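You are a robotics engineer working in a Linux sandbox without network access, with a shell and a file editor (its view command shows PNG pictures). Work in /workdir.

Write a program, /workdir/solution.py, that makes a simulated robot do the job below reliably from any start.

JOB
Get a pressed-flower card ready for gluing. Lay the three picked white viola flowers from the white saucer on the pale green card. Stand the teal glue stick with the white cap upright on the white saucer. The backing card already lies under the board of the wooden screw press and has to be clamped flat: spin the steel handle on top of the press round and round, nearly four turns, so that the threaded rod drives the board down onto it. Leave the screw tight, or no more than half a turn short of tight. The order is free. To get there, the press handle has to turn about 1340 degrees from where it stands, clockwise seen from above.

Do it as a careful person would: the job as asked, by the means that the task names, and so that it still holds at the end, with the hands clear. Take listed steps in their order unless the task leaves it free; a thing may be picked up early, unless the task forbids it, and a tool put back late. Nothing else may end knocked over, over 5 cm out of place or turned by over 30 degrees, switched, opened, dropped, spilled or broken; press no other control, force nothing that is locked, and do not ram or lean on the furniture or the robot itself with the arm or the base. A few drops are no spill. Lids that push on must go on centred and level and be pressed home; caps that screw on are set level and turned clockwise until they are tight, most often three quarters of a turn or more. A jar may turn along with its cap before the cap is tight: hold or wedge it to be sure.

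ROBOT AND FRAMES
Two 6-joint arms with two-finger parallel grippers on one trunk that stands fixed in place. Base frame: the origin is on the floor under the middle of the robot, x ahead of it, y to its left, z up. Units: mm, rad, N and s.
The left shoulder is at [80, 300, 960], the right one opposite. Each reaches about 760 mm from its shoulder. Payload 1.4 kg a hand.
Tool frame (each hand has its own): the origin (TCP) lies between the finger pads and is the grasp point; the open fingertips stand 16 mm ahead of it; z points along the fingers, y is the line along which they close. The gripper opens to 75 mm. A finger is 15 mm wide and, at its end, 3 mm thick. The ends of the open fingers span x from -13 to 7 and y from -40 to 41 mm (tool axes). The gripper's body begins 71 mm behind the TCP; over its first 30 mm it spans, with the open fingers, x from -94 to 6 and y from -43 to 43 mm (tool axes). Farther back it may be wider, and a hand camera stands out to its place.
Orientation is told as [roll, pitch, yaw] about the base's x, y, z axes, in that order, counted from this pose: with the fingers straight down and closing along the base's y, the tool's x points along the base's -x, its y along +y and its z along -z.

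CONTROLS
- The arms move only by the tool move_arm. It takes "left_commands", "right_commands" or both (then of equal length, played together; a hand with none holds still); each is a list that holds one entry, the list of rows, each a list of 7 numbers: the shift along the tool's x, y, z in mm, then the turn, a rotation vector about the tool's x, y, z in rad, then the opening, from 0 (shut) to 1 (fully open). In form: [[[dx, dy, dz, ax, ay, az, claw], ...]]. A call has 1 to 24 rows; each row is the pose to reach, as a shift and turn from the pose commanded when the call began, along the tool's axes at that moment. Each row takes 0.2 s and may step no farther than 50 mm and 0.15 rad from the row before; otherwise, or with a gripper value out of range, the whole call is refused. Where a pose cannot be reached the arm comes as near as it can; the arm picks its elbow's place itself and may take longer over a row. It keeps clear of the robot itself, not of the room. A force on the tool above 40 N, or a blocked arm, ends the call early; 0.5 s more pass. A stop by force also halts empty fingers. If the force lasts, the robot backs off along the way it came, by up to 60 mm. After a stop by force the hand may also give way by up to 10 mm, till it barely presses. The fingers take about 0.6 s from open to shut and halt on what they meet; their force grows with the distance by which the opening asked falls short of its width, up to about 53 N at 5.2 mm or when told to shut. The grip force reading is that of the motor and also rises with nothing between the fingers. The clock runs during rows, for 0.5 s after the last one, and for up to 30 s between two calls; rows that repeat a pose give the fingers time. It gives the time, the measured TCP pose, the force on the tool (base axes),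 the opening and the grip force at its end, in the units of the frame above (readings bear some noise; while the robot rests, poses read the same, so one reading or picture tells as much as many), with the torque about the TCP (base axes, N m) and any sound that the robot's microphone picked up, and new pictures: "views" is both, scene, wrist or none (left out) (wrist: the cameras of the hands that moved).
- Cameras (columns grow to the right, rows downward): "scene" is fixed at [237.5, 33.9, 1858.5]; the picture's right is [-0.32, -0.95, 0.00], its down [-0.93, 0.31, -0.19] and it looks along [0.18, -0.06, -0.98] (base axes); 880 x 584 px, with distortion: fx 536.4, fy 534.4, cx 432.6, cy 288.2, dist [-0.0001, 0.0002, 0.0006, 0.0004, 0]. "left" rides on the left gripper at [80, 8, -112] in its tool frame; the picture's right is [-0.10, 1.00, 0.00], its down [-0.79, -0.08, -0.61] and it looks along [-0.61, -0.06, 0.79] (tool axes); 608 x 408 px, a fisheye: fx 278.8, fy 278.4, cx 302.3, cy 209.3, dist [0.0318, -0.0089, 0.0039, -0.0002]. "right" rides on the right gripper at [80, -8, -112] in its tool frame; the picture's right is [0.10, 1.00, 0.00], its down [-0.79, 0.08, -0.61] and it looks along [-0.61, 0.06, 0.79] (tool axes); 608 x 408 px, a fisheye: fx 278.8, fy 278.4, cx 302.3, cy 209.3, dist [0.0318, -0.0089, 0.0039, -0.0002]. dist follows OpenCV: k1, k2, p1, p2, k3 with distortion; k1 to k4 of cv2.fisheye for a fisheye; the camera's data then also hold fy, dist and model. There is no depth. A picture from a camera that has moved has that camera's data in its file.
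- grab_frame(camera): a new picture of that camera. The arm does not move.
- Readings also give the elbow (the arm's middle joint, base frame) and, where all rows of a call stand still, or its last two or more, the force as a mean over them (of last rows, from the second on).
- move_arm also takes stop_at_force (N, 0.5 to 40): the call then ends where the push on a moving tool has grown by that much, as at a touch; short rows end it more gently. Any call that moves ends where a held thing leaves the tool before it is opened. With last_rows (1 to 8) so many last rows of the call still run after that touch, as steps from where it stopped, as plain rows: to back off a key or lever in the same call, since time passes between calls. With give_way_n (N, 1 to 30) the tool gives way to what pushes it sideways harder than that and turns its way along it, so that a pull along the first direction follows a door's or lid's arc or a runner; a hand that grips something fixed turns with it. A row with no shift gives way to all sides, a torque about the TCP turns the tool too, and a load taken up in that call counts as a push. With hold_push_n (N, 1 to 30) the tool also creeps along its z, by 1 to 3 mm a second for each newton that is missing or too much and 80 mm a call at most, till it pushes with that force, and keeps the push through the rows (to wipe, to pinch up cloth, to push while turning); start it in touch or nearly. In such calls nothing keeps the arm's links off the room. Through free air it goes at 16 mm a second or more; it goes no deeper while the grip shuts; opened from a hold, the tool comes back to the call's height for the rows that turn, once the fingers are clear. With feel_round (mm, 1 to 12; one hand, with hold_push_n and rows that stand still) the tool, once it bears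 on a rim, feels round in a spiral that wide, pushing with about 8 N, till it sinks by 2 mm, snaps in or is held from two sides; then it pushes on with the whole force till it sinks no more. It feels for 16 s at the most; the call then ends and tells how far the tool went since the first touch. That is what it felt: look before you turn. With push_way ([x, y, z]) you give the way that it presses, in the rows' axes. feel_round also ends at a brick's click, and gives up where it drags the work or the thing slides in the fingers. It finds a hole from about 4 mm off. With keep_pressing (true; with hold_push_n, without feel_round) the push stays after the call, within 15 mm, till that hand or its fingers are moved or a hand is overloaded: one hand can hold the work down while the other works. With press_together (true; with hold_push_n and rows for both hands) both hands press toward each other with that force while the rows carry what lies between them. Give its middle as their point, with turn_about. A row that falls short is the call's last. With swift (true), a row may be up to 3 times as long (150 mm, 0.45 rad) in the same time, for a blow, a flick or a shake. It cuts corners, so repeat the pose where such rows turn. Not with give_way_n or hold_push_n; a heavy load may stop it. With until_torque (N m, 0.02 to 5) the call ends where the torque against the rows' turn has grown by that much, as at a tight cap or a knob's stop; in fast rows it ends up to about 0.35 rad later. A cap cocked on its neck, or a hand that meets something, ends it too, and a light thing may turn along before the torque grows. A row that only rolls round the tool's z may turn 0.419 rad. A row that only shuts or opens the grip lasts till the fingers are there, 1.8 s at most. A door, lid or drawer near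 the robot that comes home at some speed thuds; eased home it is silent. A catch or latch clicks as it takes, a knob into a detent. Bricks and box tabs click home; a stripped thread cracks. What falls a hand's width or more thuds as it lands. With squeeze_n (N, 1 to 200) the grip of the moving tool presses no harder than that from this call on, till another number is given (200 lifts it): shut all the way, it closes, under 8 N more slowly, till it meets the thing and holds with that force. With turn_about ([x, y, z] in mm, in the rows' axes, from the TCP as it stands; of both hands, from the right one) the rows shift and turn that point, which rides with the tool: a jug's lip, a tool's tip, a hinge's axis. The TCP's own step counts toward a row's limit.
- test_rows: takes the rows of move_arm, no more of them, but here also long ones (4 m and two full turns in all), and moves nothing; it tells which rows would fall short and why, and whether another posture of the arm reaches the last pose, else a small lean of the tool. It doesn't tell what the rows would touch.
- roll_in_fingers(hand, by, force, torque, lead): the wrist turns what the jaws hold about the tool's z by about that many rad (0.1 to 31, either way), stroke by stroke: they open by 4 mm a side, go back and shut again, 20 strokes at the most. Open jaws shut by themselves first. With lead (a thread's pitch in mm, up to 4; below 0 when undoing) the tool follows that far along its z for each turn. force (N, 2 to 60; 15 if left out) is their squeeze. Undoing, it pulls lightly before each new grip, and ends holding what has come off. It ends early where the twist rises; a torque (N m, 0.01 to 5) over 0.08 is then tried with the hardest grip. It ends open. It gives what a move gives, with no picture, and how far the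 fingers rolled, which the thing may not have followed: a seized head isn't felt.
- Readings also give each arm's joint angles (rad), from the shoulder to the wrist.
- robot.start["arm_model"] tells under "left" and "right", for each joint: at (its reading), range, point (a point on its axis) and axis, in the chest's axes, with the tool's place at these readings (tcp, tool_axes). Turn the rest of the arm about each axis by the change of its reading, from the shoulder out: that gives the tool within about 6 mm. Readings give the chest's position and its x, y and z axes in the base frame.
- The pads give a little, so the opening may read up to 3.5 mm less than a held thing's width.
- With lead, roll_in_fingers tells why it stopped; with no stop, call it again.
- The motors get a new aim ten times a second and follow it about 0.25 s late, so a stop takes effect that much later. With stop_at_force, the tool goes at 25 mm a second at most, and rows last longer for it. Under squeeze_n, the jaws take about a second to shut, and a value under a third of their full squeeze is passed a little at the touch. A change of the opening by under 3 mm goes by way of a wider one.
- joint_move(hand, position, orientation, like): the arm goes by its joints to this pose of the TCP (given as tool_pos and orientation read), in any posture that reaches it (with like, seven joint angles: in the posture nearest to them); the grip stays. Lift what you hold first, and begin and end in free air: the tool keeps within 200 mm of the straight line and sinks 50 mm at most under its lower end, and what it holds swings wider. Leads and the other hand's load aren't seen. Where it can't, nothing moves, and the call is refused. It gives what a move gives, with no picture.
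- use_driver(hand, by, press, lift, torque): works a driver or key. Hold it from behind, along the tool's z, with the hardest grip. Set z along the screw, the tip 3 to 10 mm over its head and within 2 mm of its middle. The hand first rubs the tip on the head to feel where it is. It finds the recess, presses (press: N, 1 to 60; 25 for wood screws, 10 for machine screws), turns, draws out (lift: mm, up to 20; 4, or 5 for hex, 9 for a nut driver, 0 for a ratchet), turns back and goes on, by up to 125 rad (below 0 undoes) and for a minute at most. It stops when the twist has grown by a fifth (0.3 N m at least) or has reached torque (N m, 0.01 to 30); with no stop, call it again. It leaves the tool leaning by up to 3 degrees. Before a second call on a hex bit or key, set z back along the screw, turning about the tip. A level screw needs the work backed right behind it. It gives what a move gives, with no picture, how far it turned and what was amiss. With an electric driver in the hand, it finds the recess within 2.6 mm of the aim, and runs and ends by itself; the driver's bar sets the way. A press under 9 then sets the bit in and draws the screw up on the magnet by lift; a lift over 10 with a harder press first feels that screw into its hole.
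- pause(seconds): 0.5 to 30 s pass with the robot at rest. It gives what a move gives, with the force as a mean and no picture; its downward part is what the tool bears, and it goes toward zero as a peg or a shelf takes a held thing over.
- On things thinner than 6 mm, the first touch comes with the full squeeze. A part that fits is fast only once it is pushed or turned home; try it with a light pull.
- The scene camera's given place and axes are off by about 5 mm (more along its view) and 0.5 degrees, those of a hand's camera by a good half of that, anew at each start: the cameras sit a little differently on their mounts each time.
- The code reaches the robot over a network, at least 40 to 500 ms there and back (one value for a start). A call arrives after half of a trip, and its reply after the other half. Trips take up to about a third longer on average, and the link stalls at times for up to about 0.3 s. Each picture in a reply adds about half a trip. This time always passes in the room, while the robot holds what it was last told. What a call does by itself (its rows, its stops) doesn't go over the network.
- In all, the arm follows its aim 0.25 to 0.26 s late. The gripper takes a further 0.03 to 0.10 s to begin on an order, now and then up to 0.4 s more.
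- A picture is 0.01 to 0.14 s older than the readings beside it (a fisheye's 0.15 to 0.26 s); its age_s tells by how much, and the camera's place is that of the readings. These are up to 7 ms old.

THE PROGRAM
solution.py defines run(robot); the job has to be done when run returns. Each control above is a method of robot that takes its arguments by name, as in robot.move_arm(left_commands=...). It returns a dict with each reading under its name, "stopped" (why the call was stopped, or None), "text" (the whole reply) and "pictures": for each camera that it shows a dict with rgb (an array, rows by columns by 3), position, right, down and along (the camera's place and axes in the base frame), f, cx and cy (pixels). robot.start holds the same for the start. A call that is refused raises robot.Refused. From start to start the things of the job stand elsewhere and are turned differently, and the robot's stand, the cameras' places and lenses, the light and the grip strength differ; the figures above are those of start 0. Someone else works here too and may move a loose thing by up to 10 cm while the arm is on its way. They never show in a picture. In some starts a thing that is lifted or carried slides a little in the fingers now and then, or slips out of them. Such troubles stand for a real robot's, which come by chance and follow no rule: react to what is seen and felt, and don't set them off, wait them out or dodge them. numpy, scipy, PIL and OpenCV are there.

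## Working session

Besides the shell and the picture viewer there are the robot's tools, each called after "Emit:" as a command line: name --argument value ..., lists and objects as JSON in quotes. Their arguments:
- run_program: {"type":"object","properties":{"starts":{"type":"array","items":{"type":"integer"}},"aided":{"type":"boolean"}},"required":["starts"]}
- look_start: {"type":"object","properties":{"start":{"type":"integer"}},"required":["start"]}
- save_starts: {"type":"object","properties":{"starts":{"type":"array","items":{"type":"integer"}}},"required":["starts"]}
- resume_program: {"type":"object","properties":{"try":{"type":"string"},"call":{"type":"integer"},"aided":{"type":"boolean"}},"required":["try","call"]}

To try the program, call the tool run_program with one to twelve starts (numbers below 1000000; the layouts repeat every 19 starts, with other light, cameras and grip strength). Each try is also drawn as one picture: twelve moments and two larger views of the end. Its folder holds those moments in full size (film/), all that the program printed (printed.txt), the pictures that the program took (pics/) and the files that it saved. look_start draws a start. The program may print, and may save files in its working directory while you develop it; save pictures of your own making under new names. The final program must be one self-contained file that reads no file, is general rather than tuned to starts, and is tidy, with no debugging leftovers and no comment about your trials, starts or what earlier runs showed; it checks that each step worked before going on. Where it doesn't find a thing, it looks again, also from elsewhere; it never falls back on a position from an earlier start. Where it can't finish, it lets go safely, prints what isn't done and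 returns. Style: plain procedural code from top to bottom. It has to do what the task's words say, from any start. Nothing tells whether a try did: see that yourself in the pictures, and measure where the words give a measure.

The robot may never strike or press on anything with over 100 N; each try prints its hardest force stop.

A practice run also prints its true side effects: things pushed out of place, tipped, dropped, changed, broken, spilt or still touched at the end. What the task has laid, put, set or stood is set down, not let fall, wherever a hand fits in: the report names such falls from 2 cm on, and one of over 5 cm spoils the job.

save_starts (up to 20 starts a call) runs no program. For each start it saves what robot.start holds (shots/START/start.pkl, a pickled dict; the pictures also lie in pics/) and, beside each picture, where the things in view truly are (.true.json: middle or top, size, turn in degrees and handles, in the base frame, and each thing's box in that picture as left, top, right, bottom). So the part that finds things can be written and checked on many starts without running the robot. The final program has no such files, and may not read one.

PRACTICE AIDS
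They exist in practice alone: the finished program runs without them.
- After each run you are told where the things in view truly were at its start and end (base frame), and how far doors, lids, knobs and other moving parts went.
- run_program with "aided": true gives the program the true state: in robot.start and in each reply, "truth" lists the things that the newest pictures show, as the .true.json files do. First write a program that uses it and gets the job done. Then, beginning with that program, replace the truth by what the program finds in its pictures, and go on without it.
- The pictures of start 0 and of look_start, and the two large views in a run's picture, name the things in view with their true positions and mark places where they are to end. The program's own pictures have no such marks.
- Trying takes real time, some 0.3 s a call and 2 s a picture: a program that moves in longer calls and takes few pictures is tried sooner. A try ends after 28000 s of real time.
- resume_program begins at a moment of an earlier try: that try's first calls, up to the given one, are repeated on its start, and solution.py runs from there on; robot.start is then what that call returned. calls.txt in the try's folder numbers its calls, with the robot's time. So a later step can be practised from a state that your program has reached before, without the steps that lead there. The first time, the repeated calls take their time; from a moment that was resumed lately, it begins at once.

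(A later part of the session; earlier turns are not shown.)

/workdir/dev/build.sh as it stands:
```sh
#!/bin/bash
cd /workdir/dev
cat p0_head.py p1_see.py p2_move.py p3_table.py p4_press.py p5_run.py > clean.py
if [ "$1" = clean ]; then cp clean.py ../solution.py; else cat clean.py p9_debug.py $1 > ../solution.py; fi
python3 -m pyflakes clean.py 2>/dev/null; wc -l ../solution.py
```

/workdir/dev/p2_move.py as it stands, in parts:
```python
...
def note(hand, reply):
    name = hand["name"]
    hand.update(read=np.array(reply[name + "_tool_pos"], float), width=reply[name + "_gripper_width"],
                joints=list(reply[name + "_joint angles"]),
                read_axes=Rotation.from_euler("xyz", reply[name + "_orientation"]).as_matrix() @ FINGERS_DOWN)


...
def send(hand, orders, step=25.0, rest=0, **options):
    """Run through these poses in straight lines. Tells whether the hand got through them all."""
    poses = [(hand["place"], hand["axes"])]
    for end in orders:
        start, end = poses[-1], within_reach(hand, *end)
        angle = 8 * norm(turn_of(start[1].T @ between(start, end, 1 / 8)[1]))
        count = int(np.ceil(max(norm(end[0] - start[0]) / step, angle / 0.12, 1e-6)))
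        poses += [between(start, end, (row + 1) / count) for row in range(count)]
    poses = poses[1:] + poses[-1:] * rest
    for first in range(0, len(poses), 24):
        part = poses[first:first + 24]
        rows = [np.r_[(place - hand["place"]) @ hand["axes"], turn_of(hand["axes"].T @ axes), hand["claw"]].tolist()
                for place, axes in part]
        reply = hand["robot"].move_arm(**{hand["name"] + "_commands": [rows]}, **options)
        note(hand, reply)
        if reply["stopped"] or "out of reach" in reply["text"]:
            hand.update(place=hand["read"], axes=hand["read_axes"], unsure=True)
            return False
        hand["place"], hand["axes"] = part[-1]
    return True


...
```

```bash
cd /workdir/runs; for s in 0 1; do echo == $s; sed -n '/INJECT/,$p' 012_start$s/trace.txt | grep -v '    send\|true picked\|true green\|true saucer\|true press\|find_flowers\|find_card\|PIC' | cut -c1-200 | head -50; done
```

```text
== 0
  43.1 INJECT drop at [321.6  75.4 824.6] way 242.54434728611517
  53.9       true glue stick [273.0, 104.0, 772.0] -119.0 90 
  53.9       true glue stick cap [239.0, 123.0, 772.0] -119.0 90 
  53.9       true mount board card [450.0, 47.0, 761.0] -44.0 0 
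  53.9       true mount board card [629.0, -106.0, 783.0] 135.0 0 
  53.9       true mount board card [672.0, 219.0, 783.0] 142.0 0 
  53.9       true beech pounding board [672.0, 219.0, 771.0] 139.0 0 
  53.9 find_saucer {'pose': [359.3, 180.1], 'error': [-3.764, -0.032, 0.007], 'share': 1.0, 'extent': 0.51} 
  53.9 find_stick {'foot': [312.2, 81.6, 772.5], 'axis': [-0.858, 0.513, 0.0], 'match': 0.9} 
  53.9 plan_stick ['h-31 l0.50', -1.07] tips [298.8  57.6 882.3] w 74.5
  58.9       true glue stick [273.0, 104.0, 772.0] -119.0 90 
  58.9       true glue stick cap [239.0, 123.0, 772.0] -119.0 90 
  58.9       true mount board card [450.0, 47.0, 761.0] -44.0 0 
  58.9       true mount board card [629.0, -106.0, 783.0] 135.0 0 
  58.9 find_saucer {'pose': [356.8, 182.4], 'error': [-2.537, -0.033, 0.013], 'share': 0.97, 'extent': 0.6} 
  58.9 find_stick {'foot': [311.6, 82.6, 772.5], 'axis': [-0.866, 0.5, 0.0], 'match': 0.94} 
  61.2 TEXT ["left hand out of reach, approached as far as the arm can: row 4 (row 4: the arm would meet the robot's body; short by 11.0 mm and 0.0 rad)"]
  61.2 sink False tips [277.2 100.1 795.8] w 61.8 goal [276.7 102.6 765.5]
  61.2 take_stick False tips [277.2 100.1 795.8] w 61.8
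  67.0 JOINT left [270.2 106.6 906.9] [270.1, 106.5, 906.7]
  70.4       true glue stick [273.0, 104.0, 772.0] -119.0 90 
  70.4       true glue stick cap [239.0, 123.0, 772.0] -119.0 90 
  70.4       true mount board card [450.0, 47.0, 761.0] -44.0 0 
  70.4       true mount board card [629.0, -106.0, 783.0] 135.0 0 
  70.4 find_saucer {'pose': [359.4, 181.3], 'error': [-4.043, -0.036, -0.003], 'share': 1.0, 'extent': 0.66} 
  70.4 find_stick {'foot': [312.5, 82.5, 772.5], 'axis': [-0.851, 0.526, 0.0], 'match': 0.91} 
  70.4 plan_stick ['h-32 l0.50', -1.07] tips [294.8  97.  885.7] w 74.8
  75.3       true glue stick [273.0, 104.0, 772.0] -119.0 90 
  75.3       true glue stick cap [239.0, 123.0, 772.0] -119.0 90 
  75.3       true mount board card [450.0, 47.0, 761.0] -44.0 0 
  75.3       true mount board card [629.0, -106.0, 783.0] 135.0 0 
  75.3 find_saucer {'pose': [356.4, 181.4], 'error': [-2.631, -0.032, 0.012], 'share': 0.97, 'extent': 0.61} 
  75.3 find_stick {'foot': [309.3, 82.8, 772.5], 'axis': [-0.866, 0.5, 0.0], 'match': 0.95} 
  77.6 TEXT ["left hand out of reach, approached as far as the arm can: row 4 (row 4: the arm would meet the robot's body; short by 10.0 mm and 0.0 rad)"]
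  77.6 sink False tips [275.6 102.3 794.5] w 61.8 goal [274.4 102.8 765.5]
  77.6 take_stick False tips [275.6 102.3 794.5] w 61.8
  83.4 JOINT left [266.8 108.2 908.1] [266.8, 108.2, 908.1]
  86.8       true glue stick [273.0, 104.0, 772.0] -119.0 90 
  86.8       true glue stick cap [239.0, 123.0, 772.0] -119.0 90 
  86.8       true mount board card [450.0, 47.0, 761.0] -44.0 0 
  86.8       true mount board card [629.0, -106.0, 783.0] 135.0 0 
  86.8 find_saucer {'pose': [359.5, 181.5], 'error': [-4.108, -0.034, -0.003], 'share': 1.0, 'extent': 0.68} 
  86.8 find_stick {'foot': [312.3, 82.9, 772.5], 'axis': [-0.851, 0.526, 0.0], 'match': 0.9} 
  86.8 plan_stick ['h-32 l0.50', -1.07] tips [291.7  97.  884.5] w 74.8
  92.4       true glue stick [273.0, 104.0, 772.0] -119.0 90 
  92.4       true glue stick cap [239.0, 123.0, 772.0] -119.0 90 
  92.4       true mount board card [450.0, 47.0, 761.0] -44.0 0 
  92.4       true mount board card [629.0, -106.0, 783.0] 135.0 0 
  92.4 find_saucer {'pose': [356.4, 181.4], 'error': [-2.924, -0.032, 0.01], 'share': 0.97, 'extent': 0.59} 
  92.4 find_stick {'foot': [309.9, 82.4, 772.5], 'axis': [-0.858, 0.513, 0.0], 'match': 0.95} 
== 1
  37.8 INJECT drop at [390.8  67.8 822.4] way 10.83995510055539
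  43.6 TEXT ['left hand out of reach, approached as far as the arm can: row 2 (row 2: joint 4 at its end (1 is at the shoulder); short by 21.0 mm and 0.0 rad)']
  44.5 TEXT ['left hand out of reach, approached as far as the arm can: row 1 (row 1: joint 4 at its end (1 is at the shoulder); short by 14.0 mm and 0.0 rad)']
  45.4 TEXT ['left hand out of reach, approached as far as the arm can: row 1 (row 1: joint 4 at its end (1 is at the shoulder); short by 7.0 mm and 0.0 rad)']
  46.3 JOINT left [389.6  65.1 891.7] [389.4, 66.0, 891.4]
  49.5       true glue stick [402.0, 51.0, 772.0] 13.0 90 
  49.5       true glue stick cap [411.0, 13.0, 772.0] 13.0 90 
  49.5       true mount board card [512.0, -14.0, 761.0] -129.0 0 
  49.5       true mount board card [700.0, -106.0, 783.0] 135.0 0 
  49.5       true mount board card [742.0, 219.0, 783.0] 142.0 0 
  49.5       true beech pounding board [742.0, 219.0, 771.0] 139.0 0 
  49.5 find_saucer {'pose': [435.6, 177.2], 'error': [-3.179, -0.011, -0.007], 'share': 1.0, 'extent': 0.64} 
  49.5 find_stick {'foot': [398.0, 86.3, 772.5], 'axis': [0.156, -0.988, 0.0], 'match': 0.91} 
  49.5 plan_stick ['h-81 l-0.30', 1.27] tips [367.1  54.6 878.9] w 74.8
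  54.0 TEXT ['left hand out of reach, approached as far as the arm can: row 7 (row 7: joint 4 at its end (1 is at the shoulder); short by 4.0 mm and 0.105 rad)']
  54.0 take_stick False tips [383.1  58.3 885.7] w 61.9
  56.4 TEXT ['left hand out of reach, approached as far as the arm can: row 2 (row 2: joint 4 at its end (1 is at the shoulder); short by 8.0 mm and 0.0 rad)']
  57.3 JOINT left [384.1  55.3 905.1] [384.2, 55.5, 905.0]
  61.1       true glue stick [402.0, 51.0, 772.0] 13.0 90 
  61.1       true glue stick cap [411.0, 13.0, 772.0] 13.0 90 
  61.1       true mount board card [512.0, -14.0, 761.0] -129.0 0 
  61.1       true mount board card [700.0, -106.0, 783.0] 135.0 0 
  61.1       true mount board card [742.0, 219.0, 783.0] 142.0 0 
  61.1       true beech pounding board [742.0, 219.0, 771.0] 139.0 0 
  61.1 find_saucer {'pose': [432.9, 179.1], 'error': [-3.508, -0.011, -0.009], 'share': 1.0, 'extent': 1.0} 
  61.1 find_stick {'foot': [393.4, 90.9, 772.5], 'axis': [0.171, -0.985, 0.0], 'match': 0.91} 
  61.1 plan_stick ['h-80 l-0.30', 1.27] tips [379.1  96.  882. ] w 74.8
  65.8 TEXT ['left hand out of reach, approached as far as the arm can: row 8 (row 8: joint 4 at its end (1 is at the shoulder); short by 6.0 mm and 0.105 rad)']
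  65.8 take_stick False tips [385.9  69.1 885.5] w 61.9
  68.2 TEXT ['left hand out of reach, approached as far as the arm can: row 2 (row 2: joint 4 at its end (1 is at the shoulder); short by 8.0 mm and 0.0 rad)']
  69.1 JOINT left [385.9  66.5 905.4] [386.1, 66.8, 905.3]
  72.9       true glue stick [402.0, 51.0, 772.0] 13.0 90 
  72.9       true glue stick cap [411.0, 13.0, 772.0] 13.0 90 
  72.9       true mount board card [512.0, -14.0, 761.0] -129.0 0 
  72.9       true mount board card [700.0, -106.0, 783.0] 135.0 0 
  72.9       true mount board card [742.0, 219.0, 783.0] 142.0 0 
  72.9 find_saucer {'pose': [432.4, 179.0], 'error': [-3.909, -0.009, -0.009], 'share': 1.0, 'extent': 0.98} 
  72.9 find_stick {'foot': [394.1, 89.2, 772.5], 'axis': [0.141, -0.99, 0.0], 'match': 0.92} 
  72.9 plan_stick ['h-82 l-0.30', 1.27] tips [374.1 101.1 881.4] w 74.8
  77.6 TEXT ['left hand out of reach, approached as far as the arm can: row 8 (row 8: joint 4 at its end (1 is at the shoulder); short by 7.0 mm and 0.105 rad)']
  77.6 take_stick False tips [385.6  68.2 886. ] w 61.9
  80.0 TEXT ['left hand out of reach, approached as far as the arm can: row 2 (row 2: joint 4 at its end (1 is at the shoulder); short by 8.0 mm and 0.0 rad)']
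  80.9 JOINT left [386.1  64.9 906.3] [386.3, 65.2, 906.2]
  84.7       true glue stick [402.0, 51.0, 772.0] 13.0 90 
  84.7       true glue stick cap [411.0, 13.0, 772.0] 13.0 90 
  84.7       true mount board card [512.0, -14.0, 761.0] -129.0 0 
  84.7       true mount board card [700.0, -106.0, 783.0] 135.0 0 
  84.7       true mount board card [742.0, 219.0, 783.0] 142.0 0 
  84.7 find_saucer {'pose': [432.5, 178.7], 'error': [-3.825, -0.01, -0.01], 'share': 1.0, 'extent': 0.99} 
  84.7 find_stick {'foot': [394.2, 89.0, 772.5], 'axis': [0.141, -0.99, 0.0], 'match': 0.92} 
```

```bash
cd /workdir/runs; for s in 2 3; do echo == $s; sed -n '/INJECT/,$p' 012_start$s/trace.txt | grep -v '    send\|true picked\|true green\|true saucer\|true press\|find_flowers\|find_card\|PIC\|find_saucer' | cut -c1-200 | head -36; done
```

```text
== 2
  31.1 INJECT drop at [360.8 131.4 825.5] way 67.16968431330753
  37.8 TEXT ['left hand out of reach, approached as far as the arm can: row 2 (row 2: joint 4 at its end (1 is at the shoulder); short by 12.0 mm and 0.0 rad)']
  39.3 JOINT left [363.3 129.9 899. ] [363.5, 130.2, 898.8]
  42.6       true glue stick [387.0, 62.0, 772.0] 65.0 90 
  42.6       true glue stick cap [422.0, 46.0, 772.0] 65.0 90 
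  42.6       true mount board card [511.0, 122.0, 761.0] -138.0 0 
  42.6       true mount board card [665.0, -71.0, 783.0] 135.0 0 
  42.6 find_stick {'foot': [354.0, 82.7, 772.5], 'axis': [0.901, -0.434, 0.0], 'match': 0.92} 
  42.6 plan_stick ['h-26 l-0.30', 1.27] tips [331.3  93.2 883.3] w 75.0
  46.2 TEXT ['left hand out of reach, approached as far as the arm can: row 5 (row 5: joint 4 at its end (1 is at the shoulder); short by 12.0 mm and 0.122 rad)']
  46.2 take_stick False tips [357.9  84.8 885.6] w 61.9
  48.3 TEXT ['left hand out of reach, approached as far as the arm can: row 2 (row 2: joint 4 at its end (1 is at the shoulder); short by 8.0 mm and 0.0 rad)']
  49.1 JOINT left [360.5  83.4 902.8] [360.5, 83.4, 902.8]
  52.9       true glue stick [387.0, 62.0, 772.0] 65.0 90 
  52.9       true glue stick cap [422.0, 46.0, 772.0] 65.0 90 
  52.9       true mount board card [511.0, 122.0, 761.0] -138.0 0 
  52.9       true mount board card [665.0, -71.0, 783.0] 135.0 0 
  52.9 find_stick {'foot': [353.0, 81.8, 772.5], 'axis': [0.907, -0.42, 0.0], 'match': 0.92} 
  52.9 plan_stick ['h-25 l-0.30', 1.27] tips [337.   94.6 883.9] w 75.0
  56.4 TEXT ['left hand out of reach, approached as far as the arm can: row 5 (row 5: joint 4 at its end (1 is at the shoulder); short by 10.0 mm and 0.122 rad)']
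  56.4 take_stick False tips [359.   85.5 886.2] w 61.9
  58.5 TEXT ['left hand out of reach, approached as far as the arm can: row 2 (row 2: joint 4 at its end (1 is at the shoulder); short by 8.0 mm and 0.0 rad)']
  59.3 JOINT left [362.   83.7 902.6] [362.0, 83.6, 902.4]
  62.0       true glue stick [387.0, 62.0, 772.0] 65.0 90 
  62.0       true glue stick cap [422.0, 46.0, 772.0] 65.0 90 
  62.0       true mount board card [511.0, 122.0, 761.0] -138.0 0 
  62.0       true mount board card [665.0, -71.0, 783.0] 135.0 0 
  62.0 find_stick {'foot': [354.3, 82.3, 772.5], 'axis': [0.894, -0.447, 0.0], 'match': 0.91} 
  62.0 plan_stick ['h-27 l-0.30', 1.27] tips [335.5  95.3 883.5] w 75.0
  65.5 TEXT ['left hand out of reach, approached as far as the arm can: row 5 (row 5: joint 4 at its end (1 is at the shoulder); short by 10.0 mm and 0.122 rad)']
  65.5 take_stick False tips [357.9  85.4 886.5] w 61.9
  67.5 TEXT ['left hand out of reach, approached as far as the arm can: row 1 (row 1: joint 4 at its end (1 is at the shoulder); short by 4.0 mm and 0.0 rad)']
  68.2 JOINT left [361.3  83.7 902.4] [361.3, 83.7, 902.6]
  71.6       true glue stick [387.0, 62.0, 772.0] 65.0 90 
  71.6       true glue stick cap [422.0, 46.0, 772.0] 65.0 90 
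  71.6       true mount board card [511.0, 122.0, 761.0] -138.0 0 
== 3
  34.8 INJECT drop at [312.7  68.3 824.4] way 331.5682544639376
  43.9       true glue stick [321.0, 94.0, 802.0] 120.0 0 
  43.9       true glue stick cap [321.0, 94.0, 841.0] 120.0 0 
  43.9       true mount board card [464.0, 45.0, 761.0] 125.0 0 
  43.9       true mount board card [629.0, -106.0, 783.0] 135.0 0 
  43.9 find_stick {'foot': [315.2, 86.9, 760.5], 'axis': [0.0, 0.0, 1.0], 'match': 0.9} 
  43.9 plan_stick ['h-40 l0.15', 0.15] tips [290.1  47.8 880.6] w 74.8
  47.5       true glue stick [321.0, 94.0, 802.0] 120.0 0 
  47.5       true glue stick cap [321.0, 94.0, 841.0] 120.0 0 
  47.5       true mount board card [464.0, 45.0, 761.0] 125.0 0 
  47.5       true mount board card [629.0, -106.0, 783.0] 135.0 0 
  47.5 find_stick {'foot': [318.1, 86.9, 760.5], 'axis': [0.0, 0.0, 1.0], 'match': 0.91} 
  55.8 sink True tips [319.3  86.8 794.9] w 62.0 goal [319.   86.1 796.6]
  55.8       true glue stick [321.0, 94.0, 802.0] 120.0 0 
  55.8       true glue stick cap [321.0, 94.0, 841.0] 120.0 0 
  55.8       true mount board card [464.0, 45.0, 761.0] 125.0 0 
  55.8       true mount board card [629.0, -106.0, 783.0] 135.0 0 
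  55.8 find_stick {'foot': [315.8, 88.0, 760.5], 'axis': [0.0, 0.0, 1.0], 'match': 0.97} 
  59.9 take_stick True tips [317.2  88.  792.4] w 22.8
  63.6 carry True tips [345.8 177.5 832.8] w 22.8
  63.6       true glue stick [347.0, 181.0, 843.0] 137.0 1 
  63.6       true glue stick cap [348.0, 181.0, 881.0] 137.0 1 
  63.6       true mount board card [464.0, 45.0, 761.0] 125.0 0 
  63.6 find_stick None 
  72.9 sink True tips [355.7 179.6 802. ] w 22.8 goal [354.8 180.  802.1]
  72.9       true glue stick [357.0, 183.0, 813.0] 137.0 1 
  72.9       true glue stick cap [357.0, 184.0, 852.0] 137.0 1 
  72.9       true mount board card [464.0, 45.0, 761.0] 125.0 0 
  72.9 find_stick {'foot': [357.7, 177.6, 766.0], 'axis': [0.0, 0.0, 1.0], 'match': 0.89} 
  72.9 set_stick None tips [355.7 179.6 802.7] w 22.8
  79.9       true glue stick [320.0, 173.0, 785.0] 114.0 80 
  79.9       true glue stick cap [283.0, 162.0, 792.0] 114.0 80 
  79.9       true mount board card [464.0, 45.0, 761.0] 125.0 0 
  79.9 find_stick {'foot': [293.5, 155.0, 778.0], 'axis': [0.92, 0.393, 0.0], 'match': 0.89} 
  79.9 plan_stick ['h23 l-0.60', 0.97] tips [336.7 187.5 882.7] w 74.8
  85.7       true glue stick [320.0, 173.0, 785.0] 114.0 80 
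```

```bash
cd /workdir/dev; python3 - <<'EOF'
s=open('p2_move.py').read()
s=s.replace('''        reply = hand["robot"].move_arm(**{hand["name"] + "_commands": [rows]}, **options)
        note(hand, reply)
''','''        try:
            reply = hand["robot"].move_arm(**{hand["name"] + "_commands": [rows]}, **options)
        except hand["robot"].Refused:
            return False
        note(hand, reply)
''')
open('p2_move.py','w').write(s)
EOF
./build.sh
```

```text
1187 ../solution.py
```

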